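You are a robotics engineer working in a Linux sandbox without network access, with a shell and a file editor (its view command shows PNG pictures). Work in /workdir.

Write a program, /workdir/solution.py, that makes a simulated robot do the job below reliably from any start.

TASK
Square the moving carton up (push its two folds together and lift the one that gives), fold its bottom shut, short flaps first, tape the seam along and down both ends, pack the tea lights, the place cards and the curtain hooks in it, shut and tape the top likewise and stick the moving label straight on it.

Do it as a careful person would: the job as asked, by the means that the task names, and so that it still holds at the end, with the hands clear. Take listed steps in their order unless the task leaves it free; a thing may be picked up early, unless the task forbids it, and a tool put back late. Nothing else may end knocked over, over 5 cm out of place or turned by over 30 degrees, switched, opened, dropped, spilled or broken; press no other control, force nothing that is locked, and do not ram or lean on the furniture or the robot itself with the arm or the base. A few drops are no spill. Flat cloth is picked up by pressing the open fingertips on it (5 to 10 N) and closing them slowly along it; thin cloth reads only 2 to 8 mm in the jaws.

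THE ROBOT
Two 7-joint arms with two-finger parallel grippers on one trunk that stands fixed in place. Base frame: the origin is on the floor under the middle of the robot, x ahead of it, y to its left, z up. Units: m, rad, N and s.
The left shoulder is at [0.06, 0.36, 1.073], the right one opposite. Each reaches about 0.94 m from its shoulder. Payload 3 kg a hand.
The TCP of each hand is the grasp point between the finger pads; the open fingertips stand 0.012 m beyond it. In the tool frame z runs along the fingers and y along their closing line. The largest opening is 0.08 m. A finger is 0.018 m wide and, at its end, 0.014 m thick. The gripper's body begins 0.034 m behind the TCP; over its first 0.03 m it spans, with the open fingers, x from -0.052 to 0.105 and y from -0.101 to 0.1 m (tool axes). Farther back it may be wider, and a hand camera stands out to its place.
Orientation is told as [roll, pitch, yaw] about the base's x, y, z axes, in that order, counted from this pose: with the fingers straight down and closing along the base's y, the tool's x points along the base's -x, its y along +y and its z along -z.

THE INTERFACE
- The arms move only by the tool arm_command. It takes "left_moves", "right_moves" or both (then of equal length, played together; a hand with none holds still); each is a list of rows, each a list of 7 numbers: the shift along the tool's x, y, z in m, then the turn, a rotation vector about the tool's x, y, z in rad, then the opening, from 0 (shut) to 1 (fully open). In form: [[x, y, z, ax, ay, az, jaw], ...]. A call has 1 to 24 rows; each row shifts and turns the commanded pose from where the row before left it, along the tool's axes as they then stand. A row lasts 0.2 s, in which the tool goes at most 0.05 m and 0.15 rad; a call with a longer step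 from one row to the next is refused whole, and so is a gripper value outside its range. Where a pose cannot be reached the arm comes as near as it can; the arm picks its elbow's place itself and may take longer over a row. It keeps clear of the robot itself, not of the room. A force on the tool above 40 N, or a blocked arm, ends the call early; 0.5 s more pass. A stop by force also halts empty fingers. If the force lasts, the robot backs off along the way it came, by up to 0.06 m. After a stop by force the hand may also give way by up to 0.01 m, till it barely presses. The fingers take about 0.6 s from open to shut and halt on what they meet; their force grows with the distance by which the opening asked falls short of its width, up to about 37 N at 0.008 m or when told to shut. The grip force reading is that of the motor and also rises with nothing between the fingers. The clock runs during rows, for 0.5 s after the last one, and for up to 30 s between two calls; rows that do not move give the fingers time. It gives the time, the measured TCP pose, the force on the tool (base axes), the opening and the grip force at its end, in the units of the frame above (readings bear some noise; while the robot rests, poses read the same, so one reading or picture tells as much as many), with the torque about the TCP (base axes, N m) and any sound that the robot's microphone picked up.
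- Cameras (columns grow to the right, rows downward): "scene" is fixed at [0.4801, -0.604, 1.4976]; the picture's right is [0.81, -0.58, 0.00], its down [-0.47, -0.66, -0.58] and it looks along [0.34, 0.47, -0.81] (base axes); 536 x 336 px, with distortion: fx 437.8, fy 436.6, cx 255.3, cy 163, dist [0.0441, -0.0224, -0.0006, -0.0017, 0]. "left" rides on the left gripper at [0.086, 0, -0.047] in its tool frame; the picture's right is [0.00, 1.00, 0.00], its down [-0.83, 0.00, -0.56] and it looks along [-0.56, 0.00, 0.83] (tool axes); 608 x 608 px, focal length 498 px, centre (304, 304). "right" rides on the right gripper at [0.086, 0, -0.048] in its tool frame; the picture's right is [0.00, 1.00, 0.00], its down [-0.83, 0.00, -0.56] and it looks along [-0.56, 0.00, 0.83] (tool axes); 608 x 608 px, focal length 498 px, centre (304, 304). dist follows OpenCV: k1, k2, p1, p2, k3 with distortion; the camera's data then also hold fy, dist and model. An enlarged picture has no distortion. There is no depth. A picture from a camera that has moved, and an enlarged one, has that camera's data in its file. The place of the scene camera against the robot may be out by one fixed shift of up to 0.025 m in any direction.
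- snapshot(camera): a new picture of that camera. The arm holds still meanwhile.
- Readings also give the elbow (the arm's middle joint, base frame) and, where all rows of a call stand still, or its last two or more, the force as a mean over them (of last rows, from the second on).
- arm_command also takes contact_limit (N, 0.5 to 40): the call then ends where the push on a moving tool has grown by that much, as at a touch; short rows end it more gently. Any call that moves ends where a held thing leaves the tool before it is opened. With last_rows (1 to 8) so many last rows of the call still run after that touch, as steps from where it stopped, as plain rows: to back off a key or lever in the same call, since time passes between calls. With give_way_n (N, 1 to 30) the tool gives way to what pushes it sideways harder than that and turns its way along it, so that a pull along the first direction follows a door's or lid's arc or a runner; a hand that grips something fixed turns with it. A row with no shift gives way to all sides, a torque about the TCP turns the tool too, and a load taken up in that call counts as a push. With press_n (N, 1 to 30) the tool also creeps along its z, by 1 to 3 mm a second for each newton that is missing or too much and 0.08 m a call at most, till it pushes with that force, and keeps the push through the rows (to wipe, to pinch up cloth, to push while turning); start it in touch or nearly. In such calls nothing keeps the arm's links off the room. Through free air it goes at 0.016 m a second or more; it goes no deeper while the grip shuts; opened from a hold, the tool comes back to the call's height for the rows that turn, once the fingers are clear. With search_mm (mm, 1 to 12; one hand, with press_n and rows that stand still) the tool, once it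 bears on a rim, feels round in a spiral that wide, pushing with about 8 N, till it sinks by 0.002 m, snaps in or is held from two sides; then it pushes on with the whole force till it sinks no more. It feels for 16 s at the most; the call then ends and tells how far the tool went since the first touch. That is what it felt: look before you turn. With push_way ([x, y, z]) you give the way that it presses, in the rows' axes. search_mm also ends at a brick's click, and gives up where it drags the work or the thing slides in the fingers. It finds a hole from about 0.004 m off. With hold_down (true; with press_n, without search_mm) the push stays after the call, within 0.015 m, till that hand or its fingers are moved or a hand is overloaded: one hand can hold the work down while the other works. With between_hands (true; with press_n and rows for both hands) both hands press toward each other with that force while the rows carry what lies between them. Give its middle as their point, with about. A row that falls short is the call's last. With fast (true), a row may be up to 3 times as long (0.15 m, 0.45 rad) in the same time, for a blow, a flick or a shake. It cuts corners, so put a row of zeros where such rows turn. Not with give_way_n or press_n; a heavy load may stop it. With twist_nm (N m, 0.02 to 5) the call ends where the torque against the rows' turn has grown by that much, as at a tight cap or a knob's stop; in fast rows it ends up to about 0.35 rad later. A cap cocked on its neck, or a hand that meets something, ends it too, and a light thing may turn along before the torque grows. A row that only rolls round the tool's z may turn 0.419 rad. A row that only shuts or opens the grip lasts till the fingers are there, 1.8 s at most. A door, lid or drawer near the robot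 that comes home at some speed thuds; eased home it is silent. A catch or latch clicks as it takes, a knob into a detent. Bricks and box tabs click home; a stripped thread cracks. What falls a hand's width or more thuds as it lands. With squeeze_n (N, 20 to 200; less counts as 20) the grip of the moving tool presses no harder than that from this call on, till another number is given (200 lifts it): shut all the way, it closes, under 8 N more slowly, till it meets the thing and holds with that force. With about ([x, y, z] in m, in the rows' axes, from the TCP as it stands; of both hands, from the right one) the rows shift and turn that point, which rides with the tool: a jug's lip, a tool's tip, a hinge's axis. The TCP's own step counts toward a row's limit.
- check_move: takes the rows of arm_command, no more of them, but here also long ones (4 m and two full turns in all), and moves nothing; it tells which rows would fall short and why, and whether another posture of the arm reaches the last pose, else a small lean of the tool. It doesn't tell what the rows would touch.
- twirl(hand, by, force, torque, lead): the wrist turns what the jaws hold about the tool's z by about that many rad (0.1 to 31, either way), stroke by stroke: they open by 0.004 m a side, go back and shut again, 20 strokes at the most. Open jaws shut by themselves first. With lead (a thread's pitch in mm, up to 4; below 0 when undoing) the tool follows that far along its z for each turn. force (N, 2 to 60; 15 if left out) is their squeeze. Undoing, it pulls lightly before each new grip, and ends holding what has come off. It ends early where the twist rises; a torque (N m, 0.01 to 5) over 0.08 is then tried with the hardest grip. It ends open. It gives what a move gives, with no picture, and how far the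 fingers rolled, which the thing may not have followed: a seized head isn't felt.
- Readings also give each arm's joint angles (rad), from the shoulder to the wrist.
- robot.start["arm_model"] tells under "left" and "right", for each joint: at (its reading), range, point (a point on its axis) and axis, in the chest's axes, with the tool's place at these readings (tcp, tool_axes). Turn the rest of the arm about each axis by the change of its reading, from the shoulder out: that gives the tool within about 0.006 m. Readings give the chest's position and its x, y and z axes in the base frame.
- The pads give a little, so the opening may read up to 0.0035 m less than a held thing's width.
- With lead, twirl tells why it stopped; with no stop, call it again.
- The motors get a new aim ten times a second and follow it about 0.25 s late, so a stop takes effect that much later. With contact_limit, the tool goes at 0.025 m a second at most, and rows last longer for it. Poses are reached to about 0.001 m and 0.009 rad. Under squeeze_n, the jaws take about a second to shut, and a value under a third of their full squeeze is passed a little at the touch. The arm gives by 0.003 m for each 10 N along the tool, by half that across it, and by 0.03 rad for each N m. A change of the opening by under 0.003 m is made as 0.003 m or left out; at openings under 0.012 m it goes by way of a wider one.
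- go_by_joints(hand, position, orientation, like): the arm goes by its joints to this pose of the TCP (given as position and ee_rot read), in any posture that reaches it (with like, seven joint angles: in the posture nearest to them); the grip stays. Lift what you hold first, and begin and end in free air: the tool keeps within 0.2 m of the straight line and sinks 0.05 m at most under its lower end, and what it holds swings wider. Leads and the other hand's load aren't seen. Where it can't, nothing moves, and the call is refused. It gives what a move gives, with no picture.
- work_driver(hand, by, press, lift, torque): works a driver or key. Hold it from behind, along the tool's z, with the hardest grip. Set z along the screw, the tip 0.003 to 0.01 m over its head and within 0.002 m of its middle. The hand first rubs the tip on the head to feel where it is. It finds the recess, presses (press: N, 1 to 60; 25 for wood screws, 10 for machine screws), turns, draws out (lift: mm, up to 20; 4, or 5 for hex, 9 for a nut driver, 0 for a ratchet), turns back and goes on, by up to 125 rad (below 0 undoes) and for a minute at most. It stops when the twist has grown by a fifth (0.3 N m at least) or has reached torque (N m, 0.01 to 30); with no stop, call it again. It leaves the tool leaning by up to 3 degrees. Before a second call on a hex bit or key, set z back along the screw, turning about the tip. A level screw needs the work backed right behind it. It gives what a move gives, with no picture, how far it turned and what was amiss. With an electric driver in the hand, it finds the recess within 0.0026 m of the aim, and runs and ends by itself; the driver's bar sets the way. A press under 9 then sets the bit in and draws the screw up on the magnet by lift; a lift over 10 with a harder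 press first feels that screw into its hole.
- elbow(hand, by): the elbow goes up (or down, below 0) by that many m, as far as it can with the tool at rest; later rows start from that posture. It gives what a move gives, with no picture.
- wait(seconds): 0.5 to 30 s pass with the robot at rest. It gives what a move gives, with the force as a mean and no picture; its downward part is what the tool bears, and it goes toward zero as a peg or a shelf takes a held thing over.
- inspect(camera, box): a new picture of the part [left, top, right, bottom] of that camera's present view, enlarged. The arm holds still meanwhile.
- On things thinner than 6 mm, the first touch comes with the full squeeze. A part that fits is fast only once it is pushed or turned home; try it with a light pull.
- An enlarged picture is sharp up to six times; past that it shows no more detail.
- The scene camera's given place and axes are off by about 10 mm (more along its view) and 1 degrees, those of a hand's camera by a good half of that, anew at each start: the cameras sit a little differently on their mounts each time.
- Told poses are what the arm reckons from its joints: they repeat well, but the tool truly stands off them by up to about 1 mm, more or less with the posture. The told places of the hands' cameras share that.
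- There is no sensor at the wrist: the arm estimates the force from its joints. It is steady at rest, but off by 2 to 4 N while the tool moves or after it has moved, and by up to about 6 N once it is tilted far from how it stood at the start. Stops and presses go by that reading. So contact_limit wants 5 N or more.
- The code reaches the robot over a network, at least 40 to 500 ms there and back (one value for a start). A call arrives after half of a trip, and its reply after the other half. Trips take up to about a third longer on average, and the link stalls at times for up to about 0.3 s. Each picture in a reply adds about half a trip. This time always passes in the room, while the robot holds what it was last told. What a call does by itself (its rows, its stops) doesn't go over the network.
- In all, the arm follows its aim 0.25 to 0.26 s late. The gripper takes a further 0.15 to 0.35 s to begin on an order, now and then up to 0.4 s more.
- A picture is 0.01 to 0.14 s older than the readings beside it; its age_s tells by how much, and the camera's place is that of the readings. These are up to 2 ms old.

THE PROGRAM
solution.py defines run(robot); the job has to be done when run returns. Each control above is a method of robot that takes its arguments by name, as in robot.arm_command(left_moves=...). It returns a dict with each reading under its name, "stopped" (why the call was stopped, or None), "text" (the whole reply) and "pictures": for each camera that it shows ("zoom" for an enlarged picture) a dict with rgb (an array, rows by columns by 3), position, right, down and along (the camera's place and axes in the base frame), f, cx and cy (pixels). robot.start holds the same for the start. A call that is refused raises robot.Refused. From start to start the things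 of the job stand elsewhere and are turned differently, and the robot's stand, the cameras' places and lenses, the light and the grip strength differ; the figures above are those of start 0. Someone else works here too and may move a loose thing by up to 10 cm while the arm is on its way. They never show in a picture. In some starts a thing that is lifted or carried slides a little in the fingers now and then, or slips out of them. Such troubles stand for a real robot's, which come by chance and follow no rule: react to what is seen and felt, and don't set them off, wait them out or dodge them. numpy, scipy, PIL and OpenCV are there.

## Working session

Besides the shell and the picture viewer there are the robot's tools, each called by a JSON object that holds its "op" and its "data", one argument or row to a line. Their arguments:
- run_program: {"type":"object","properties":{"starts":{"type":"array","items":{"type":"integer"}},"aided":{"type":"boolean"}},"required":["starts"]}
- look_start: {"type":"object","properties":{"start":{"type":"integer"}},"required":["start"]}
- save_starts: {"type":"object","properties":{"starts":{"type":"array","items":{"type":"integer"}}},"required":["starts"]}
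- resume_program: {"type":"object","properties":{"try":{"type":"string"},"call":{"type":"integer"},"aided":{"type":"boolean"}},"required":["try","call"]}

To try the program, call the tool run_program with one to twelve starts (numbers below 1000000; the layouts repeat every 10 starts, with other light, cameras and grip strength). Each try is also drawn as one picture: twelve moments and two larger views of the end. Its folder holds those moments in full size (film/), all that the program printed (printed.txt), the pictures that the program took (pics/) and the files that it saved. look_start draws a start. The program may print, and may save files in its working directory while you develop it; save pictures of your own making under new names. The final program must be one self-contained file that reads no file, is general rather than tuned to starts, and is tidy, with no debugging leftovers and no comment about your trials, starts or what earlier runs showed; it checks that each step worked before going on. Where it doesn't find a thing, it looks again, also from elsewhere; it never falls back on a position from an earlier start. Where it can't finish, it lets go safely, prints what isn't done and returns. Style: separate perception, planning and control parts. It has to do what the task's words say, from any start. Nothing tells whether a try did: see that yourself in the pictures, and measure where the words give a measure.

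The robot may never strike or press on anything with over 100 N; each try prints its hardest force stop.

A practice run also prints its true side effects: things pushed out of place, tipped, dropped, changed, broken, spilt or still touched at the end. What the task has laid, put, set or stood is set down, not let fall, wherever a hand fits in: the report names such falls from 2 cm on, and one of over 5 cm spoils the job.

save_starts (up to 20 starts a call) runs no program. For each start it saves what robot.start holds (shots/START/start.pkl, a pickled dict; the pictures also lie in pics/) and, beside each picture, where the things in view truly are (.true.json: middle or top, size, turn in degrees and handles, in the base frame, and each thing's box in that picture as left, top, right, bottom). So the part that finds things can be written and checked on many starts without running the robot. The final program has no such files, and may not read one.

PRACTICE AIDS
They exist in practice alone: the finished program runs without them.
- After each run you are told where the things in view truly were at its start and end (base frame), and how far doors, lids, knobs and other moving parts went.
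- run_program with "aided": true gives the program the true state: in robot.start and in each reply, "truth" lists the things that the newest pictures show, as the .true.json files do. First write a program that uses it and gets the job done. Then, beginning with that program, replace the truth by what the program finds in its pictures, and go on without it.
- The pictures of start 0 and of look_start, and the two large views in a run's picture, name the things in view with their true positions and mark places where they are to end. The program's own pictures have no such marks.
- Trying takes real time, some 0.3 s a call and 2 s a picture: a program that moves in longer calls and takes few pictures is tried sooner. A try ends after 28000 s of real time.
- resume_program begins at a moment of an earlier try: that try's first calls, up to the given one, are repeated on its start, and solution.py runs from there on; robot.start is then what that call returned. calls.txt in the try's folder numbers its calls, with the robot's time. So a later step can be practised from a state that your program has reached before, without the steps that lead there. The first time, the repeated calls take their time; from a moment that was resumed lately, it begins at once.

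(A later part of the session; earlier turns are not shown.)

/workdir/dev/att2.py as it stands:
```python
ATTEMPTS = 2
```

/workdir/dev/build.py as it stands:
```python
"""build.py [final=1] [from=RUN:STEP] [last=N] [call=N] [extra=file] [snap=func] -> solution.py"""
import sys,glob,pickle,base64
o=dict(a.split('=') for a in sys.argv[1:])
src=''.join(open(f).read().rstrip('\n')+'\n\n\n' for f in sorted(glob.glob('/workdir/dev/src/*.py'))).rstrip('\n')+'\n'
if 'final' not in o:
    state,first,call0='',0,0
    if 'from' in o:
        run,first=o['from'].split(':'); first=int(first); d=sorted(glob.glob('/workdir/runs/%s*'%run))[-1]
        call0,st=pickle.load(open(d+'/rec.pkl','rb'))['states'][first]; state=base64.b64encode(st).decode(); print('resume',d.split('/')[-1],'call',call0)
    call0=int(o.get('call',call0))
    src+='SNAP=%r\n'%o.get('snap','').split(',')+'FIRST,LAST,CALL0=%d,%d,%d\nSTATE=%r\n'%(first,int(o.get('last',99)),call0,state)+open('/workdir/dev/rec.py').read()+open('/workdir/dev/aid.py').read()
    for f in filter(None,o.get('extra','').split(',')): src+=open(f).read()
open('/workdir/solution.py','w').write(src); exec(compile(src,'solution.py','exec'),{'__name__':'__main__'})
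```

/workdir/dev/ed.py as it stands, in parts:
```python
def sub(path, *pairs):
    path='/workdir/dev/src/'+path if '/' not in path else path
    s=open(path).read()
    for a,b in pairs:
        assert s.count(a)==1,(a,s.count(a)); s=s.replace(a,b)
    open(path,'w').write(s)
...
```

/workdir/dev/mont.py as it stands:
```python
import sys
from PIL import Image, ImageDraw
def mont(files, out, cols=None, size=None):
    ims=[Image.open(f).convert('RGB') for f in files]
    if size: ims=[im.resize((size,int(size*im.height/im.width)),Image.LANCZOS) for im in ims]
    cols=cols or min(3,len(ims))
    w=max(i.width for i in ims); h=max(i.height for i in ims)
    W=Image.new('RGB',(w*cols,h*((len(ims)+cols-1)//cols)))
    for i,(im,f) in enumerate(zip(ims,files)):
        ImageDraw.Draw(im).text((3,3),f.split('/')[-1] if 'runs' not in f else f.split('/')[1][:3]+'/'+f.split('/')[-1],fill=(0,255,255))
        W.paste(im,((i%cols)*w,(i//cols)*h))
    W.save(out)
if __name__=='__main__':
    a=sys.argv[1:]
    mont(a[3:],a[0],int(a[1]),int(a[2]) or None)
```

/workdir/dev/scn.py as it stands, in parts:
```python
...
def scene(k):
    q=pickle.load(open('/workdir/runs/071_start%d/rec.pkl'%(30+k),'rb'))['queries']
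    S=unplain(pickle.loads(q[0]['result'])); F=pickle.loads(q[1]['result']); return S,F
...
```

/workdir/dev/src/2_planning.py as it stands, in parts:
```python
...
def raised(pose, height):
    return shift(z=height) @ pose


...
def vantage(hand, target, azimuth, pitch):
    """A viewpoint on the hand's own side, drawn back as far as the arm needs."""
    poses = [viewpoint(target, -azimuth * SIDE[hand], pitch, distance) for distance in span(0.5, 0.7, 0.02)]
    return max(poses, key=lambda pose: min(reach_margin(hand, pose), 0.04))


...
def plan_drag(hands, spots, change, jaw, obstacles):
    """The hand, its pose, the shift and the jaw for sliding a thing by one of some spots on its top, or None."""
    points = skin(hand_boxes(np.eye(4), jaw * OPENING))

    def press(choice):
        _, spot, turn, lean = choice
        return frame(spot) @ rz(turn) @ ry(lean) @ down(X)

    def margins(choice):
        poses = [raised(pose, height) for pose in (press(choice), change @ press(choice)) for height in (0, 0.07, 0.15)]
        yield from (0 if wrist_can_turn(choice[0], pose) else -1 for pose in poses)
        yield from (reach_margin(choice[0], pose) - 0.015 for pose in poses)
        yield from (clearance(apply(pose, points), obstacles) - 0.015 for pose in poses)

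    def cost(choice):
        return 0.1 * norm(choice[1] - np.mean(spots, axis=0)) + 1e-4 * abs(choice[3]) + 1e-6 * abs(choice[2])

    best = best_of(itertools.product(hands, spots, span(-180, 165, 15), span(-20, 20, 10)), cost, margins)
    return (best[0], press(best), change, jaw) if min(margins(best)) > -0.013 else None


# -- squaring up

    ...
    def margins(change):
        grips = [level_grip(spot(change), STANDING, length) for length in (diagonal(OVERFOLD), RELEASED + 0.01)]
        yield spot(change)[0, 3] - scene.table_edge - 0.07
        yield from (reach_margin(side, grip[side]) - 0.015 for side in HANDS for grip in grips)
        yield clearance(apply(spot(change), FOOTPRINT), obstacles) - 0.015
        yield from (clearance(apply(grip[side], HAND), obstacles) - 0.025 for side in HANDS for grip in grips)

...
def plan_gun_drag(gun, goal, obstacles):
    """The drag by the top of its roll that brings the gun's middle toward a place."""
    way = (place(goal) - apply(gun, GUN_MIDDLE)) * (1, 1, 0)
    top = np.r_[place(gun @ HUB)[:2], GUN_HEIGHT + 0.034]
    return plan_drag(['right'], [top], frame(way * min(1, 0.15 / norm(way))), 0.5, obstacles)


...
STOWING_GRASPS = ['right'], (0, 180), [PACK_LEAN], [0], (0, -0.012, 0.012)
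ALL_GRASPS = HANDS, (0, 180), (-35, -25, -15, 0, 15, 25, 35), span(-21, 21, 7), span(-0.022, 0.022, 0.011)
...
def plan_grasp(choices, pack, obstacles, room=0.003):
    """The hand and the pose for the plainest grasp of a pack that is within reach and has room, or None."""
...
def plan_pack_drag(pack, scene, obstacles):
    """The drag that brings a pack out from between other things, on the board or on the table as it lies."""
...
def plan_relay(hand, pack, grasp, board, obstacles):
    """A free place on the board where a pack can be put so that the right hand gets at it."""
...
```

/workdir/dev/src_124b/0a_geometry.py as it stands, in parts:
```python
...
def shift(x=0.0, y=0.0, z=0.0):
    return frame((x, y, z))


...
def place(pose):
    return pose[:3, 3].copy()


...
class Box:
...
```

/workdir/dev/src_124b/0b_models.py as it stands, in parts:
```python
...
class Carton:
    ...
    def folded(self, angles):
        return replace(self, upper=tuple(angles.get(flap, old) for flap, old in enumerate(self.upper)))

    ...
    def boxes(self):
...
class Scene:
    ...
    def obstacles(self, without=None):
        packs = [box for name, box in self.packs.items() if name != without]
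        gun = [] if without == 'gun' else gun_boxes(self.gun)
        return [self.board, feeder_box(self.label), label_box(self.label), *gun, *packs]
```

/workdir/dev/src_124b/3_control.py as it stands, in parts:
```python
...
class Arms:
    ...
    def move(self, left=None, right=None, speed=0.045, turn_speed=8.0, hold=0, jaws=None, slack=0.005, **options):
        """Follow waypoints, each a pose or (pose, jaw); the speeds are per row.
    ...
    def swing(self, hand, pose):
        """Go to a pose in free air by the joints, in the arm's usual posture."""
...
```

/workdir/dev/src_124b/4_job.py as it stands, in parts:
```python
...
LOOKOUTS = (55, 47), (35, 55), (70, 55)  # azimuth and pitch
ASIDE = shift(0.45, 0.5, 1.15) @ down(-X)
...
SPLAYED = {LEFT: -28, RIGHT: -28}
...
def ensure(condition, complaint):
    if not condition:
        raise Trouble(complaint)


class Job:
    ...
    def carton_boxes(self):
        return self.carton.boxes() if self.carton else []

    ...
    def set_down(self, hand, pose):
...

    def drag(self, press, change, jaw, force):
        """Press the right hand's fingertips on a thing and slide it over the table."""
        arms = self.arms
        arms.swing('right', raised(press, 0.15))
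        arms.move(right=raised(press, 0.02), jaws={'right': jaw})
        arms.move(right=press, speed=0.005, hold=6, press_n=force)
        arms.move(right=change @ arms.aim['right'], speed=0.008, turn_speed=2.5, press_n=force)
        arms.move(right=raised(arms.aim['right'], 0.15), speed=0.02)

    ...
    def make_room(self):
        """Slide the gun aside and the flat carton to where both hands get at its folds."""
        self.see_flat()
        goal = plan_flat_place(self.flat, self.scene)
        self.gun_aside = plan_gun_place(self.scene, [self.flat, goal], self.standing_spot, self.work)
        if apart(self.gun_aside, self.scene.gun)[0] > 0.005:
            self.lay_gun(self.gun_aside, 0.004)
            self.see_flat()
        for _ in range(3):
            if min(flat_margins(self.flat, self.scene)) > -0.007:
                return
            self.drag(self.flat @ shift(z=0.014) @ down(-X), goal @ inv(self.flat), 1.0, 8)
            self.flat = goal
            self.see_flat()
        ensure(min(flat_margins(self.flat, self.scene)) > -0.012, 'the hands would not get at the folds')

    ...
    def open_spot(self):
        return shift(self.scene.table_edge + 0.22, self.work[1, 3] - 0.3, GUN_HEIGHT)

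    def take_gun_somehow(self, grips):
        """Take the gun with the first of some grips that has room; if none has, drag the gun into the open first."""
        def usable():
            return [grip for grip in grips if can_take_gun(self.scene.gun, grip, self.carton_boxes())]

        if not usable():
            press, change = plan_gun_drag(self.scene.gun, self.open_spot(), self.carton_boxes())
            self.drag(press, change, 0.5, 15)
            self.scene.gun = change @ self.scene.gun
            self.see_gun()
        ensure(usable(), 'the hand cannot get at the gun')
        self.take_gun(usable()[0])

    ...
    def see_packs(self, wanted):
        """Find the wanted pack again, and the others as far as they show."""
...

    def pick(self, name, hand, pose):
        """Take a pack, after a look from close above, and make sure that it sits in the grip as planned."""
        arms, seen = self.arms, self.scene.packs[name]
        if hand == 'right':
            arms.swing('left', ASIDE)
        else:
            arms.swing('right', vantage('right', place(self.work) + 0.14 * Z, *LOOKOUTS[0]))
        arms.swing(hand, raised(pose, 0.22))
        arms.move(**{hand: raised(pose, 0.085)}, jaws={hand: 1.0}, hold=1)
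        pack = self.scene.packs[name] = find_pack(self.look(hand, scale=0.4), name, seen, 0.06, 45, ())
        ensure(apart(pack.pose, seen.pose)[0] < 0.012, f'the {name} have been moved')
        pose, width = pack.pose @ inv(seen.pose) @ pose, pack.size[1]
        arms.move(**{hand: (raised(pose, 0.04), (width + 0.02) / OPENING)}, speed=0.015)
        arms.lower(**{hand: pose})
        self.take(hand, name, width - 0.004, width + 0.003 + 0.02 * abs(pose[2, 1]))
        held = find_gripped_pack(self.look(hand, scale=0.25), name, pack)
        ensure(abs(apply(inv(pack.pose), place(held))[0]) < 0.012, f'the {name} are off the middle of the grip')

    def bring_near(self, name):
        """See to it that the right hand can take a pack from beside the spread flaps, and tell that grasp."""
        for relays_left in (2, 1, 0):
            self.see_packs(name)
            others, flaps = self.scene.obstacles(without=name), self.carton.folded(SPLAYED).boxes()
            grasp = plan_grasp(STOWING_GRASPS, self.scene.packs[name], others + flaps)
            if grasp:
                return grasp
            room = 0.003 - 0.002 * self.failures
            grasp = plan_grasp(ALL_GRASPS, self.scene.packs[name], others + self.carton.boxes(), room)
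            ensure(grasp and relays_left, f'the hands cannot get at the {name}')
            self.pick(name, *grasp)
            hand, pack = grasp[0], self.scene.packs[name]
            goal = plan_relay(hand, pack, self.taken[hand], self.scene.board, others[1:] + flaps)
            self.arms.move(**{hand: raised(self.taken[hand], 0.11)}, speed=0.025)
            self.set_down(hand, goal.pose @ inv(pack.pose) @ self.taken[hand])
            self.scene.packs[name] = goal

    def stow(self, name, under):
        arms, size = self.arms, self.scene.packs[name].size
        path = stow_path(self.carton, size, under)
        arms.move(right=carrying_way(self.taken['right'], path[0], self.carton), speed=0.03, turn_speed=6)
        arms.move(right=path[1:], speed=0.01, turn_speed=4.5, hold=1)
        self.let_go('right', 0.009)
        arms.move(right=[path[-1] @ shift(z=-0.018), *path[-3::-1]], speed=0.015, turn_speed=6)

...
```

```bash
cd /workdir; python3 - <<'E'
exec(open('dev/ed.py').read())
src=open('dev/src/4_job.py').read()
a=src.index('    def drag(self'); b=src.index('    # -- squaring up')
c=src.index('    def bring_near'); d=src.index('    def stow(')
sub('4_job.py',(src[a:b],'''    def drag(self, hand, press, change, jaw, force):
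        """Press a hand's fingertips on a thing and slide it over the table."""
        arms = self.arms
        arms.swing(hand, raised(press, 0.15))
        arms.move(**{hand: raised(press, 0.02)}, jaws={hand: jaw})
        arms.move(**{hand: press}, speed=0.005, hold=6, press_n=force)
        arms.move(**{hand: change @ arms.aim[hand]}, speed=0.008, turn_speed=2.5, press_n=force)
        arms.move(**{hand: raised(arms.aim[hand], 0.15)}, speed=0.02)

'''),
("self.drag(self.flat @ shift(z=0.014)","self.drag('right', self.flat @ shift(z=0.014)"),
('''            press, change = plan_gun_drag(self.scene.gun, self.open_spot(), self.carton_boxes())
            self.drag(press, change, 0.5, 15)
            self.scene.gun = change @ self.scene.gun
''','''            drag = plan_gun_drag(self.scene.gun, self.open_spot(), self.carton_boxes())
            ensure(drag, 'the hand cannot get at the gun')
            self.drag(**drag, force=15)
            self.scene.gun = drag['change'] @ self.scene.gun
'''),
('''    def pick(self, name, hand, pose):
        """Take a pack, after a look from close above, and make sure that it sits in the grip as planned."""
        arms, seen = self.arms, self.scene.packs[name]
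        if hand == 'right':
            arms.swing('left', ASIDE)
        else:
            arms.swing('right', vantage('right', place(self.work) + 0.14 * Z, *LOOKOUTS[0]))
''','''    def make_way_for(self, hand):
        if hand == 'right':
            self.arms.swing('left', ASIDE)
        else:
            self.arms.swing('right', vantage('right', place(self.work) + 0.14 * Z, *LOOKOUTS[0]))

    def pick(self, name, hand, pose):
        """Take a pack, after a look from close above, and make sure that it sits in the grip as planned."""
        arms, seen = self.arms, self.scene.packs[name]
        self.make_way_for(hand)
'''),
(src[c:d],'''    def relay(self, name, hand, pose, obstacles):
        """Carry a pack to a place where the right hand gets at it."""
        self.pick(name, hand, pose)
        pack, grasp = self.scene.packs[name], self.taken[hand]
        goal = plan_relay(hand, pack, grasp, self.scene.board, obstacles)
        self.arms.move(**{hand: raised(grasp, 0.11)}, speed=0.025)
        self.set_down(hand, goal.pose @ inv(pack.pose) @ grasp)
        self.scene.packs[name] = goal

    def drag_out(self, name, obstacles):
        """Slide a pack into the open from where the fingers have no room beside it."""
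        pack = self.scene.packs[name]
        drag = plan_pack_drag(pack, self.scene, obstacles)
        ensure(drag, f'the hands cannot get at the {name}')
        self.make_way_for(drag['hand'])
        self.drag(**drag, force=8)
        self.scene.packs[name] = Box(drag['change'] @ pack.pose, pack.size)

    def bring_near(self, name):
        """See to it that the right hand can take a pack from beside the spread flaps, and tell that grasp."""
        for moves_left in (3, 2, 1, 0):
            self.see_packs(name)
            pack, others = self.scene.packs[name], self.scene.obstacles(without=name)
            standing, spread = self.carton.boxes(), self.carton.folded(SPLAYED).boxes()
            grasp = plan_grasp(STOWING_GRASPS, pack, others + spread)
            if grasp:
                return grasp
            ensure(moves_left, f'the {name} stay out of reach of the right hand')
            grasp = plan_grasp(ALL_GRASPS, pack, others + standing, min(0.003, 0.005 - 0.002 * self.failures))
            if grasp:
                self.relay(name, *grasp, others[1:] + spread)
            else:
                self.drag_out(name, others + standing)

'''))
sub('2_planning.py',('''    """The hand, its pose, the shift and the jaw for sliding a thing by one of some spots on its top, or None."""''','''    """How a hand can slide a thing by one of some spots on its top, or None."""'''),
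('''    return (best[0], press(best), change, jaw) if min(margins(best)) > -0.013 else None
''','''    return dict(hand=best[0], press=press(best), change=change, jaw=jaw) if min(margins(best)) > -0.013 else None
'''))
E
grep -n "drag" dev/*.py | grep -v "^dev/t[0-9]\|^dev/final" | head
python3 dev/mk.py 124_start146 f146 278 14 "st['carton']=Carton(W@shift(z=CLOSED),lower=(90,)*4).folded({LEFT:-28,RIGHT:-28}); st['packed']={n:S.packs.pop(n).size for n in ('tea lights','place cards')}" && python3 dev/build.py from=f146:14 last=14; sed -n 262,280p runs/124_start146/calls.txt | tr '\n' ';'; cat dev/rec.py | head -80
```

```text
dev/x4.py:14:        self.drag_flat(goal); self.see_flat()
resume f146 call 278
262 666.7 s snapshot;263 666.9 s snapshot;264 670.5 s go_by_joints;265 670.6 s snapshot;266 676.0 s go_by_joints;267 677.5 s arm_command;268 677.6 s snapshot;269 679.2 s arm_command;270 681.5 s arm_command;271 683.9 s arm_command;272 685.8 s arm_command;273 687.0 s arm_command;274 688.7 s arm_command;275 689.9 s arm_command;276 693.2 s arm_command;277 694.1 s arm_command;278 695.0 s go_by_joints;279 698.7 s go_by_joints;280 698.9 s snapshot;import pickle
np.set_printoptions(precision=3, suppress=True, linewidth=170)
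class Recorder:
    """dev only: logs pictures' places and the truth"""
    def __init__(s, robot):
        s._r = robot; s.start = robot.start; s.Refused = robot.Refused; s.truth = {}; s.log = []; s.calls = 0; s.tag = ''; s.fresh = {}
        s.note(robot.start); s.last = robot.start
    def note(s, r):
        for t in r.get('truth') or []:
            s.truth[t['name'].replace('moving carton ', '')] = t; s.fresh[t['name'].replace('moving carton ', '')] = s.calls
    def __getattr__(s, name):
        f = getattr(s._r, name)
        def call(**kw):
            r = f(**kw); s.calls += 1; s.note(r)
            if 'left_position' in r: s.last = r
            if name == 'snapshot':
                p = r['pictures'][kw['camera']]
                s.log.append(dict(call=s.calls, tag=s.tag, camera=kw['camera'], position=np.array(p['position']), truth=r.get('truth'), reply={k: v for k, v in s.last.items() if k not in ('pictures', 'truth', 'text', 'arm_model')}))
            return r
        return call
    def save(s, **more):
        pickle.dump(dict(log=s.log, **more), open('rec.pkl', 'wb'))
```

```bash
cd /workdir; python3 dev/build.py from=f146:14 last=14 call=277 extra=dev/att2.py
```

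```text
resume f146 call 278
```

{"op": "resume_program", "data": {
  "try": "124_start146",
  "call": 277
}}

```text
start 146: the program ran to its end; ended at 695 s after 1 calls; force stops 0; side effects: none; picture: runs/125_start146/film.png
truly, at the start (base frame, m): moving carton middle [0.717, -0.151, 0.742], turned -67.0 degrees; tea lights middle [0.668, 0.057, 0.77], turned -5.0 degrees; moving carton inside top [0.676, -0.168, 0.823], turned -67.0 degrees; place cards middle [0.642, 0.176, 0.764], turned -91.0 degrees; curtain hooks middle [0.727, 0.175, 0.766], turned -82.0 degrees; moving label middle [0.859, 0.132, 0.824], turned -87.0 degrees; moving carton back bottom flap middle [0.694, -0.333, 0.751], turned to 0.0 degrees (shut 90.0, open 0.0); moving carton front bottom flap middle [0.633, -0.186, 0.742], turned to 0.0 degrees (shut 90.0, open 0.0); moving carton left bottom flap middle [0.625, -0.156, 0.748], turned to 0.0 degrees (shut 90.0, open 0.0); moving carton back wall middle [0.779, -0.298, 0.751], turned to 178.0 degrees (shut 90.0, open 0.0); moving carton left wall middle [0.706, -0.123, 0.748], turned to 2.0 degrees (shut 90.0, open 0.0); red tape gun middle [0.771, -0.496, 0.769], turned 10.0 degrees; moving carton back top flap middle [0.863, -0.263, 0.751], turned to 0.0 degrees (shut 90.0, open 0.0); black felt board middle [0.779, 0.138, 0.744], turned -87.0 degrees; moving carton left top flap middle [0.787, -0.089, 0.748], turned to 0.0 degrees (shut 90.0, open 0.0); moving carton front top flap middle [0.802, -0.116, 0.742], turned to 0.0 degrees (shut 90.0, open 0.0)
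truly, at the end (base frame, m): moving carton middle [0.667, -0.142, 0.792], turned -1.0 degrees; tea lights middle [0.597, -0.226, 0.768], turned 83.0 degrees; moving carton inside top [0.666, -0.224, 0.748], turned -1.0 degrees; place cards middle [0.667, -0.217, 0.76], turned -91.0 degrees; curtain hooks middle [0.791, 0.144, 0.766], turned -77.0 degrees; moving label middle [0.859, 0.132, 0.824], turned -87.0 degrees; label feeder middle [0.885, 0.133, 0.786], turned -87.0 degrees; black felt board middle [0.779, 0.138, 0.744], turned -87.0 degrees; moving carton front top flap middle [0.667, -0.123, 0.879], turned to -27.8 degrees (shut 90.0, open 0.0); moving carton back top flap middle [0.66, -0.325, 0.879], turned to -28.6 degrees (shut 90.0, open 0.0); moving carton left top flap middle [0.552, -0.223, 0.88], turned to 0.0 degrees (shut 90.0, open 0.0)
truly, parts that move: moving carton back bottom flap turns from 90 (shut) to 0 (open) degrees: 0 at the start, -4.4 to 90.3 on the way, 90 at the end; moving carton front bottom flap turns from 90 (shut) to 0 (open) degrees: 0 at the start, 0 to 90.3 on the way, 90.1 at the end; moving carton left bottom flap turns from 90 (shut) to 0 (open) degrees: 0 at the start, 0 to 99.3 on the way, 89.8 at the end; moving carton back wall turns from 90 (shut) to 0 (open) degrees: 178 at the start, 45 to 178 on the way, 88.3 at the end; moving carton left wall turns from 90 (shut) to 0 (open) degrees: 2 at the start, 2 to 135 on the way, 91.7 at the end; moving carton back top flap turns from 90 (shut) to 0 (open) degrees: 0 at the start, -60 to 4.6 on the way, -28.6 at the end; moving carton left top flap turns from 90 (shut) to 0 (open) degrees: 0 at the start, 0 to 0 on the way, 0 at the end; moving carton front top flap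 turns from 90 (shut) to 0 (open) degrees: 0 at the start, -58.9 to 1.5 on the way, -27.8 at the end
OK
```

```bash
cd /workdir; cat runs/125_start146/printed.txt runs/125_start146/log.txt; cat dev/aid.py | head -120
```

```text
OK

import base64, traceback, builtins, sys, time
LOG = []
def print(*a, **k): LOG.append(' '.join(map(str, a)))
REC = None
def short(M): return '(%.3f %.3f %.3f|%.0f)' % (*place(M), heading(M))
def tpose(t, d=0): return frame(t['centre']) @ rz(t['yaw'] + d)
def near_yaw(M, guess): return M if guess is None or M[:3, 0] @ guess[:3, 0] > 0 else M @ rz(180)
def err(a, b, per=360): return '(%.0f %.0f %.1f)' % (*((place(a) - place(b))[:2] * 1000), wrap(heading(a) - heading(b), per))
def true_flat():
    F = tpose(REC.truth['moving carton'], 90) @ shift(0, -0.08); F[2, 3] = TABLE; return F
def true_gun():
    t = REC.truth['red tape gun']
    return frame(t['handles'][0]) @ rz(t['yaw'] - 90) @ shift(0.034, 0.2366)
def true_carton(guess):
    T = REC.truth; t = T['moving carton']; z = t['centre'][2]; bottom_up = z > 0.84
    recent = max(('left wall', 'right wall', 'back wall'), key=lambda k: REC.fresh.get(k, -1))
    th = T[recent]['now'] if recent != 'back wall' else 180 - T[recent]['now']
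    if bottom_up:
        F = rz(t['yaw'] + 180); c = np.array(t['centre']) - WIDTH / 2 * apply(F, (cos(th), sin(th), 0))
    else:
        F = rz(wrap(t['yaw'], 180)); c = np.array(t['centre']) - WIDTH / 2 * apply(F, (cos(180 - th), sin(180 - th), 0)); th = 180 - th
    c[2] = TABLE + (STANDING if bottom_up else CLOSED)
    C = Carton(near_yaw(frame(c) @ F, guess.pose), th, guess.upper, guess.lower); up = {}
    for k, f in T.items():
        if k.endswith('bottom flap' if bottom_up else 'top flap') and REC.fresh[k] >= REC.calls - 2:
            up[min(FLAPS, key=lambda i: norm(place(C.wall(i)[0])[:2] - f['pivot'][:2]))] = f['now']
    return C.folded(up), up
def plain(x):
    if isinstance(x, (Box, Carton, Scene)): return (type(x).__name__, {k: plain(v) for k, v in x.__dict__.items()})
    if isinstance(x, dict): return {k: plain(v) for k, v in x.items()}
    return x
def unplain(x):
    if isinstance(x, tuple) and len(x) == 2 and isinstance(x[0], str): return globals()[x[0]](**{k: unplain(v) for k, v in x[1].items()})
    if isinstance(x, dict): return {k: unplain(v) for k, v in x.items()}
    return x
def told(kind, views, guess, result, **more):
    REC.queries.append(dict(kind=kind, views=[v.index for v in views], guess=pickle.dumps(plain(guess)), result=pickle.dumps(plain(result)), **more))
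SHARE = [0]; DEPTH = [0]
_require = require
def require(views, name, shape, others, least):
    SHARE[0] = support(views, shape, others); _require(views, name, shape, others, least)
def pics(views): return 'p' + ','.join(str(v.index) for v in views)
def truth_of(name):
    key = {'flat carton': 'moving carton', 'tape gun': 'red tape gun', 'label': 'moving label'}.get(name, name)
    if key not in REC.truth or REC.fresh[key] < REC.calls - 2: return None
    return true_flat() if name == 'flat carton' else true_gun() if name == 'tape gun' else tpose(REC.truth[key], 90 * (name == 'label'))
_find = find
def find(views, name, guess, reach, turn, *a, **k):
    if DEPTH[0]: return _find(views, name, guess, reach, turn, *a, **k)
    T = truth_of(name); R = None
    try:
        R = _find(views, name, guess, reach, turn, *a, **k); return R
    except NotSeen:
        if name in LENIENT and reach < 0.02: return guess
        raise
    finally:
        told('find', views, guess, T, name=name, found=R, reach=reach, turn=turn, scale=views[0].rgb.shape[0] / 608)
        print('  %s %s r%.2f s%.2f' % (name, pics(views), reach, SHARE[0]), 'NOTSEEN' if R is None else 'moved ' + err(R, guess, 180), '' if T is None else 'err ' + err(guess if R is None else R, T, 180))
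_find_all = find_all
def find_all(views):
    DEPTH[0] += 1
    try: m, S, F = _find_all(views)
    finally: DEPTH[0] -= 1
    told('scene', views, None, S)
    if 'moving label' in REC.truth: print('  scene', 'edge %.3f' % S.table_edge, 'flat', err(F, true_flat()), 'gun', err(S.gun, true_gun()), 'label', err(S.label, tpose(REC.truth['moving label'], 90)), *(err(b.pose, tpose(REC.truth[n]), 180) for n, b in S.packs.items()))
    return m, S, F
_find_carton = find_carton
def find_carton(views, guess):
    C = None
    try: C = _find_carton(views, guess); return C
    finally:
        line = '  carton %s s%.2f ' % (pics(views), SHARE[0]) + ('NOTSEEN' if C is None else '%s moved %s c%.0f %s' % (short(C.pose), err(C.pose, guess.pose), C.corner, np.round(C.upper).astype(int)))
        T, seen = true_carton(guess) if 'moving carton' in REC.truth else (None, {}); told('carton', views, guess, T, seen=seen, found=plain(C))
        if T is not None:
            c = C or guess; line += ' err %s c%+.0f %s tilt %s' % (err(c.pose, T.pose), c.corner - T.corner, [int(c.upper[i] - seen[i]) if i in seen else '' for i in FLAPS], REC.truth['moving carton']['tilt'])
        print(line)
_find_held_gun = find_held_gun
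def find_held_gun(views, hand, grip):
    G = None; T = None; guess = hand @ inv(grip)
    try: G = _find_held_gun(views, hand, grip); return G
    finally:
        f = lambda G: 'NOTSEEN' if G is None else '%s %.1f' % (np.round(place(inv(guess) @ G) * 1000, 1), np.degrees(turn_between(guess, G))[0])
        if 'red tape gun' in REC.truth:
            t = REC.truth['red tape gun']; mk = lambda p: guess @ shift(-0.034, -0.185 + p[1], p[2]) @ rx(p[0] * 1000) @ shift(0.034, 0.185)
            T = mk(least_squares(lambda p: np.r_[apply(mk(p), (-0.034, -0.2366, 0)) - t['handles'][0], apply(mk(p), (-0.0512, -0.1431, 0)) - t['centre']], np.zeros(3)).x)
        told('held', views, guess, T, found=G); print('  held gun %s s%.2f' % (pics(views), SHARE[0]), f(G), '' if T is None else 'true ' + f(T))
_look = Job.look
def look(self, *hands, **k):
    views = _look(self, *hands, **k)
    for i, v in enumerate(views): v.index = len(REC.log) - len(views) + i
    return views
Job.look = look
_move = Arms.move
QLO, QHI = np.array([[-2.86234, 2.86234], [-1.72788, 1.72788], [-2.86234, 2.86234], [0.10472, 3.03687], [-2.86234, 2.86234], [-0.57596, 3.12414], [-3.64774, 2.07694]]).T
def move(self, *a, **k):
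    f = sys._getframe(1); inner = f.f_code.co_name
    while f.f_code.co_name in ('together', 'grip', 'move', 'lower'): f = f.f_back
    n = len(self.heard); r = None
    try: r = _move(self, *a, **k); return r
    finally:
        line = ' TOUCH' if r else ''
        for h in HANDS:
            F = self.force(h); e = (place(self.pose(h)) - place(self.aim[h])) * 1000
            if norm(F) > 6.5 or norm(e) > 3.5: line += ' %s F%s e%s' % (h[0], np.round(F).astype(int), np.round(e).astype(int))
            q = np.array(self.reply[h + '_joint angles']); m = np.minimum(q - QLO, QHI - q)
            if (h in k or h in (k.get('jaws') or ()) or len(a) == 2) and (m.min() < 0.12 or f.f_code.co_name == 'open_and_stand'): line += ' %s%s q%s' % (h[0], ' LIM%d' % (m.argmin() + 1) if m.min() < 0.12 else '', str(np.round(q, 1)).replace('  ', ' '))
            if inner == 'grip' and k['jaws'].get(h) == 0: line += ' gap %.4f' % self.gap(h)
        if f.f_code.co_name in SNAP:
            REC.snapshot(camera='scene'); t = REC.truth['moving carton']
            line += ' | p%d c%s y%.0f t%.0f w%s' % (len(REC.log), np.round(t['centre'], 3), t['yaw'], t['tilt'], [round(REC.truth[k]['now']) for k in ('left wall', 'right wall') if REC.fresh.get(k) == REC.calls])
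        if line or self.heard[n:]: print('   #%d %s:%d' % (REC.calls + CALL0, f.f_code.co_name, f.f_lineno), line, ' '.join(sorted(set(self.heard[n:].replace('heard:', ' ').replace(',', ' ').split()))))
Arms.move = move
_order0 = Arms._order
def _order(self, control, **k):
    r = _order0(self, control, **k); f = sys._getframe(1)
    while f.f_code.co_name in ('together', 'grip', 'move', 'lower', '_play'): f = f.f_back
    for l in self.reply['text'].splitlines():
        if 'short by' in l or 'reach' in l: print('   ~~ #%d %s:%d' % (REC.calls + CALL0, f.f_code.co_name, f.f_lineno), l.replace(', approached as far as the arm can', '')[:170])
    return r
Arms._order = _order
```

```bash
cd /workdir; sed -n 120,200p dev/aid.py
```

```text
Arms._order = _order
_init = Trouble.__init__
def init(self, *a):
    _init(self, *a); f = sys._getframe(1); st = []
    while f and f.f_code.co_name not in ('persist', 'run'): st.append('%s:%d' % (f.f_code.co_name, f.f_lineno)); f = f.f_back
    if not isinstance(self, NotSeen): print('   !! #%d' % (REC.calls + CALL0), str(a[0])[:150], [s for s in st if not s.startswith(('move', 'together', 'ensure'))][:3], *(np.round(JOB.arms.reply[h + '_joint angles'], 1) for h in HANDS))
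Trouble.__init__ = init
STATE_KEYS = ('mount', 'scene', 'flat', 'carton', 'work', 'standing_spot', 'packed', 'gun_home', 'gun_aside', 'gun_grip', 'taken')
LENIENT = ()
def finale(job): pass
def run(robot):
    global REC, JOB
    REC = Recorder(robot); REC.queries = []; JOB = job = Job(REC); states = {}; ok = True
    if STATE:
        st = pickle.loads(base64.b64decode(STATE)); job.arms.posture = st.pop('posture'); aim = st.pop('aim'); job.arms.aim = {h: aim[h] if apart(aim[h], job.arms.aim[h])[0] < 0.02 else job.arms.aim[h] for h in HANDS}; job.arms.jaw = st.pop('jaw'); REC.truth = {**st.pop('truth'), **REC.truth}; REC.fresh = {k: -9 for k in REC.truth}
        for k, v in st.items(): setattr(job, k, unplain(v))
    def keep(i): states[i] = (REC.calls + CALL0, pickle.dumps(dict({k: plain(getattr(job, k)) for k in STATE_KEYS}, posture=job.arms.posture, aim=job.arms.aim, jaw=job.arms.jaw, truth=REC.truth)))
    try:
        for i, (name, step) in list(enumerate(job.steps()))[FIRST:LAST]:
            if i > FIRST: job.arms.wait(0.5)
            keep(i); REC.tag = name; print('== %d %s (call %d, %.0f s)' % (i, name, REC.calls + CALL0, job.arms.reply['time']))
            ok = job.persist(name, step)
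            if not ok: job.give_up(); break
        if ok: job.arms.wait(0.5); keep(min(LAST, 22)); REC.tag = 'finale'; finale(job)
    except Exception as e:
        ok = False; print('CRASH', repr(e), [(f.name, f.lineno) for f in traceback.extract_tb(e.__traceback__)][1:][-4:])
    REC.save(mount=job.mount, states=states, queries=REC.queries); open('log.txt', 'w').write('\n'.join(LOG) + '\n')
    builtins.print('OK' if ok else 'FAILED', *[l[:90] for l in LOG if l.startswith(('Could', 'CRASH', 'The'))][:5], sep=' | ')
```

```bash
cd /workdir; python3 dev/build.py from=f146:14 last=15 call=277 extra=dev/att2.py
```

```text
resume f146 call 278
```

{"op": "resume_program", "data": {
  "try": "124_start146",
  "call": 277,
  "aided": true
}}

```text
start 146: the program ran to its end; ended at 787 s after 43 calls; force stops 0; side effects: none; picture: runs/126_start146/film.png
truly, at the start (base frame, m): moving carton middle [0.717, -0.151, 0.742], turned -67.0 degrees; tea lights middle [0.668, 0.057, 0.77], turned -5.0 degrees; moving carton inside top [0.676, -0.168, 0.823], turned -67.0 degrees; place cards middle [0.642, 0.176, 0.764], turned -91.0 degrees; curtain hooks middle [0.727, 0.175, 0.766], turned -82.0 degrees; moving label middle [0.859, 0.132, 0.824], turned -87.0 degrees; moving carton back bottom flap middle [0.694, -0.333, 0.751], turned to 0.0 degrees (shut 90.0, open 0.0); moving carton front bottom flap middle [0.633, -0.186, 0.742], turned to 0.0 degrees (shut 90.0, open 0.0); moving carton left bottom flap middle [0.625, -0.156, 0.748], turned to 0.0 degrees (shut 90.0, open 0.0); moving carton back wall middle [0.779, -0.298, 0.751], turned to 178.0 degrees (shut 90.0, open 0.0); moving carton left wall middle [0.706, -0.123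, 0.748], turned to 2.0 degrees (shut 90.0, open 0.0); red tape gun middle [0.771, -0.496, 0.769], turned 10.0 degrees; moving carton back top flap middle [0.863, -0.263, 0.751], turned to 0.0 degrees (shut 90.0, open 0.0); black felt board middle [0.779, 0.138, 0.744], turned -87.0 degrees; moving carton left top flap middle [0.787, -0.089, 0.748], turned to 0.0 degrees (shut 90.0, open 0.0); moving carton front top flap middle [0.802, -0.116, 0.742], turned to 0.0 degrees (shut 90.0, open 0.0)
truly, at the end (base frame, m): moving carton middle [0.667, -0.142, 0.792], turned -1.0 degrees; tea lights middle [0.597, -0.226, 0.768], turned 83.0 degrees; place cards middle [0.667, -0.217, 0.76], turned -91.0 degrees; curtain hooks middle [0.661, -0.223, 0.792], turned -93.0 degrees; moving label middle [0.859, 0.132, 0.824], turned -87.0 degrees; moving carton back top flap middle [0.66, -0.325, 0.879], turned to -28.6 degrees (shut 90.0, open 0.0); moving carton front top flap middle [0.667, -0.123, 0.879], turned to -27.8 degrees (shut 90.0, open 0.0); moving carton left top flap middle [0.552, -0.223, 0.88], turned to 0.0 degrees (shut 90.0, open 0.0)
truly, parts that move: moving carton back bottom flap turns from 90 (shut) to 0 (open) degrees: 0 at the start, 0 to 90 on the way, 90 at the end; moving carton front bottom flap turns from 90 (shut) to 0 (open) degrees: 0 at the start, 0 to 90.1 on the way, 90.1 at the end; moving carton left bottom flap turns from 90 (shut) to 0 (open) degrees: 0 at the start, 0 to 89.8 on the way, 89.8 at the end; moving carton back wall turns from 90 (shut) to 0 (open) degrees: 178 at the start, 88.3 to 178 on the way, 88.3 at the end; moving carton left wall turns from 90 (shut) to 0 (open) degrees: 2 at the start, 2 to 91.7 on the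 way, 91.7 at the end; moving carton back top flap turns from 90 (shut) to 0 (open) degrees: 0 at the start, -28.6 to 0 on the way, -28.6 at the end; moving carton left top flap turns from 90 (shut) to 0 (open) degrees: 0 at the start, 0 to 0 on the way, 0 at the end; moving carton front top flap turns from 90 (shut) to 0 (open) degrees: 0 at the start, -27.8 to 0 on the way, -27.8 at the end
OK
```

```bash
cd /workdir; cat runs/126_start146/log.txt; ls runs/126_start146/pics | grep png | tr '\n' ' '
```

```text
== 14 pack the curtain hooks (call 277, 694 s)
  curtain hooks p0 r0.12 s0.77 moved (66 -31 6.3) err (1 -0 1.1)
   #283 drag:1793  l F[ 2  2 11] e[0 0 0] 
   #284 drag:1794  l F[ 2 -4 11] e[0 0 0] 
  curtain hooks p1 r0.12 s0.76 moved (1 -4 -0.2) err (0 -1 1.0)
  curtain hooks p2 r0.06 s0.76 moved (-1 -1 -0.4) err (-1 -2 0.6)
   #293 take:1771  gap 0.0448 
  curtain hooks p3 r0.04 s0.61 moved (-0 -1 0.6) err (-0 -2 1.2)
  curtain hooks p4 r0.12 s0.73 moved (1 2 0.2) err (1 -0 0.3)
  curtain hooks p5 r0.06 s0.75 moved (-1 1 -0.4) err (1 1 -0.1)
   #308 take:1771  gap 0.0448 
  curtain hooks p6 r0.04 s0.64 moved (0 -0 -0.2) err (-0 0 -0.3)
  carton p7,8 s0.63 (0.665 -0.224 0.793|-1) moved (5 -4 1.9) c88 [ -1  -1 -27 -29] err (2 -0 0.4) c-0 [0, '', 1, 0] tilt 90
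  curtain hooks p9,10 r0.07 s0.75 moved (-3 1 -1.5) err (1 0 0.9)
324_left.png 332_left.png 335_left.png 340_left.png 347_left.png 351_right.png 355_right.png 363_left.png 364_right.png 365_left.png 366_right.png 
```

View /workdir/runs/126_start146/film.png

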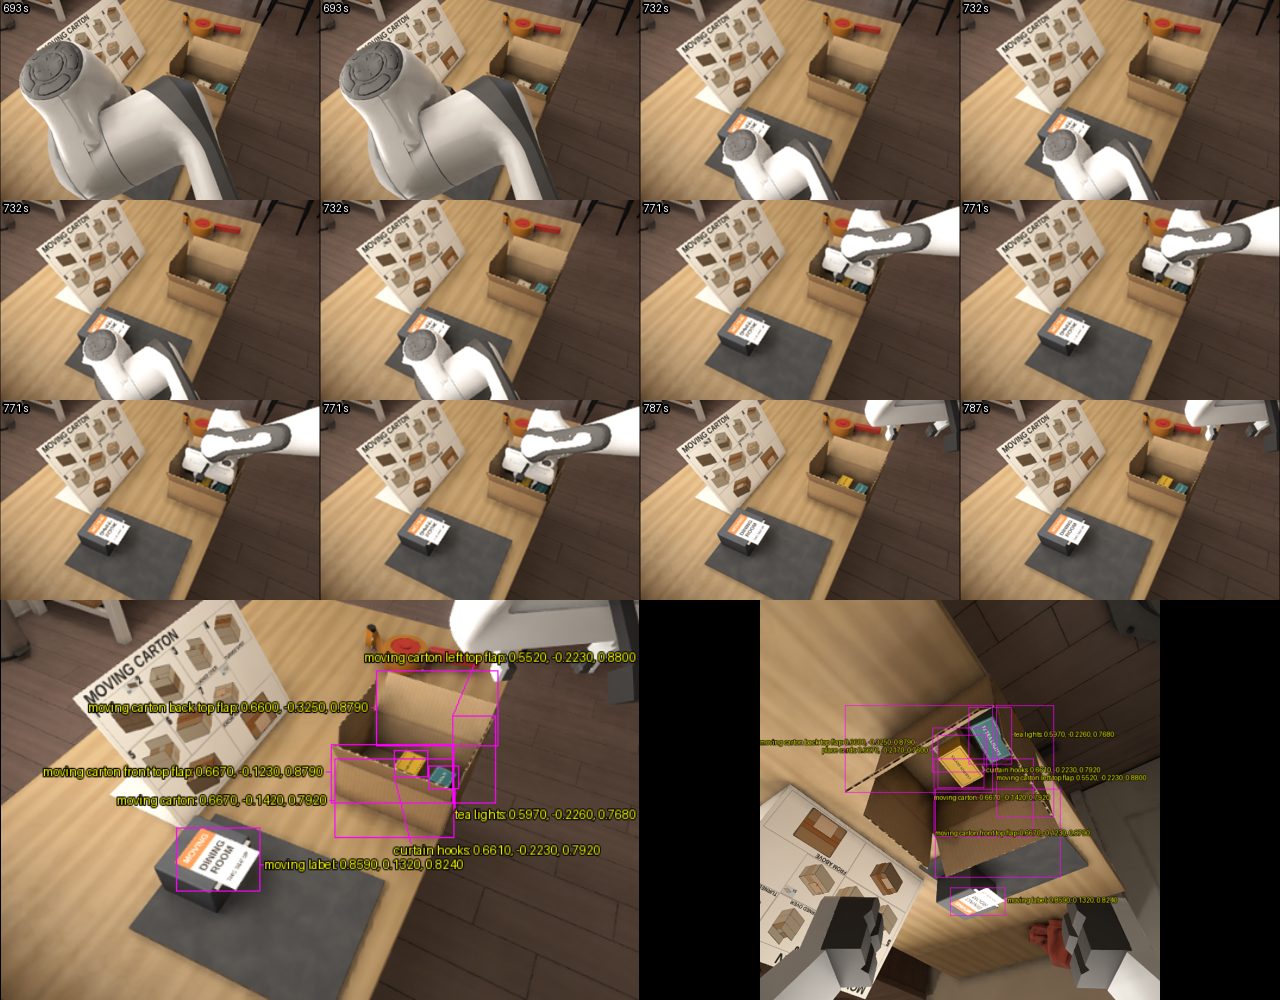

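```bash
cd /workdir; python3 dev/build.py final=1; cp solution.py dev/final_126.py; cp -r dev/src dev/src_126; rm -rf dev/src_124b; python3 dev/lint.py | grep -v 'top\|unused local'; cat runs/124_start144/printed.txt runs/124_start145/printed.txt; awk '{printf "%s %s %s;", $1,$2,substr($4,1,4)}' runs/124_start144/calls.txt | tr ';' '\n' | grep -n wait; ls runs/124_start144/pics | grep png | tail -60 | tr '\n' ' '
```

```text
unused ['run']
long lines 0 of 2326
Could not fold the long top flaps: the left hand fell short by 0.020 m and 0 degrees
The carton is packed, taped and labelled.
Could not pack the place cards: something is in the way of the hand
Could not pack the curtain hooks: the right hand fell short by 0.007 m and 1 degrees
The carton is packed, taped and labelled.
82:82 208.7 wait
89:89 248.9 wait
99:99 296.3 wait
119:119 368.5 wait
297:297 822.7 wait
304:304 862.5 wait
315:315 911.0 wait
339:339 989.1 wait
208_right.png 212_left.png 213_right.png 229_left.png 230_right.png 232_left.png 235_left.png 240_left.png 248_left.png 250_left.png 251_right.png 258_left.png 259_right.png 261_left.png 265_right.png 270_right.png 277_left.png 278_right.png 279_left.png 280_right.png 282_left.png 287_right.png 291_right.png 299_left.png 300_right.png 301_left.png 302_right.png 304_left.png 307_left.png 311_left.png 319_left.png 323_right.png 327_right.png 334_left.png 335_right.png 336_left.png 338_right.png 344_left.png 345_right.png 352_left.png 353_right.png 356_left.png 366_left.png 367_right.png 379_left.png 380_right.png 392_left.png 393_right.png 396_right.png 406_left.png 408_left.png 419_left.png 434_left.png 435_left.png 443_right.png 445_left.png 446_right.png 448_left.png 477_left.png 478_right.png 
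```

```bash
cd /workdir; sed -n 314,348p runs/124_start144/calls.txt | tr '\n' ';' | sed 's/arm_command/ac/g; s/go_by_joints/gbj/g; s/snapshot/snap/g'; P=runs/124_start144/pics; python3 dev/mont.py v/a.png 3 600 $P/366_left.png $P/367_right.png $P/379_left.png $P/380_right.png $P/392_left.png $P/393_right.png; echo; sed -n 112,124p runs/124_start144/calls.txt | tr '\n' ';' | sed 's/arm_command/ac/g; s/go_by_joints/gbj/g; s/snapshot/snap/g'
```

```text
314 890.2 s ac;315 911.0 s wait;316 915.3 s ac;317 917.9 s ac;318 921.5 s gbj;319 925.0 s gbj;320 925.3 s snap;321 925.7 s snap;322 930.0 s ac;323 933.2 s ac;324 935.6 s ac;325 937.0 s ac;326 938.6 s ac;327 940.0 s ac;328 941.8 s ac;329 942.8 s ac;330 943.9 s gbj;331 946.6 s gbj;332 946.9 s snap;333 947.3 s snap;334 951.6 s ac;335 955.8 s ac;336 961.1 s ac;337 964.8 s ac;338 968.3 s ac;339 989.1 s wait;340 992.9 s ac;341 997.3 s ac;342 1000.8 s gbj;343 1003.5 s gbj;344 1003.8 s snap;345 1004.2 s snap;346 1008.2 s ac;347 1011.4 s gbj;348 1011.6 s snap;
112 326.2 s snap;113 326.7 s snap;114 331.5 s ac;115 335.7 s ac;116 341.1 s ac;117 344.5 s ac;118 347.7 s ac;119 368.5 s wait;120 372.2 s ac;121 376.8 s ac;122 380.4 s gbj;123 382.9 s gbj;124 383.1 s snap;
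```

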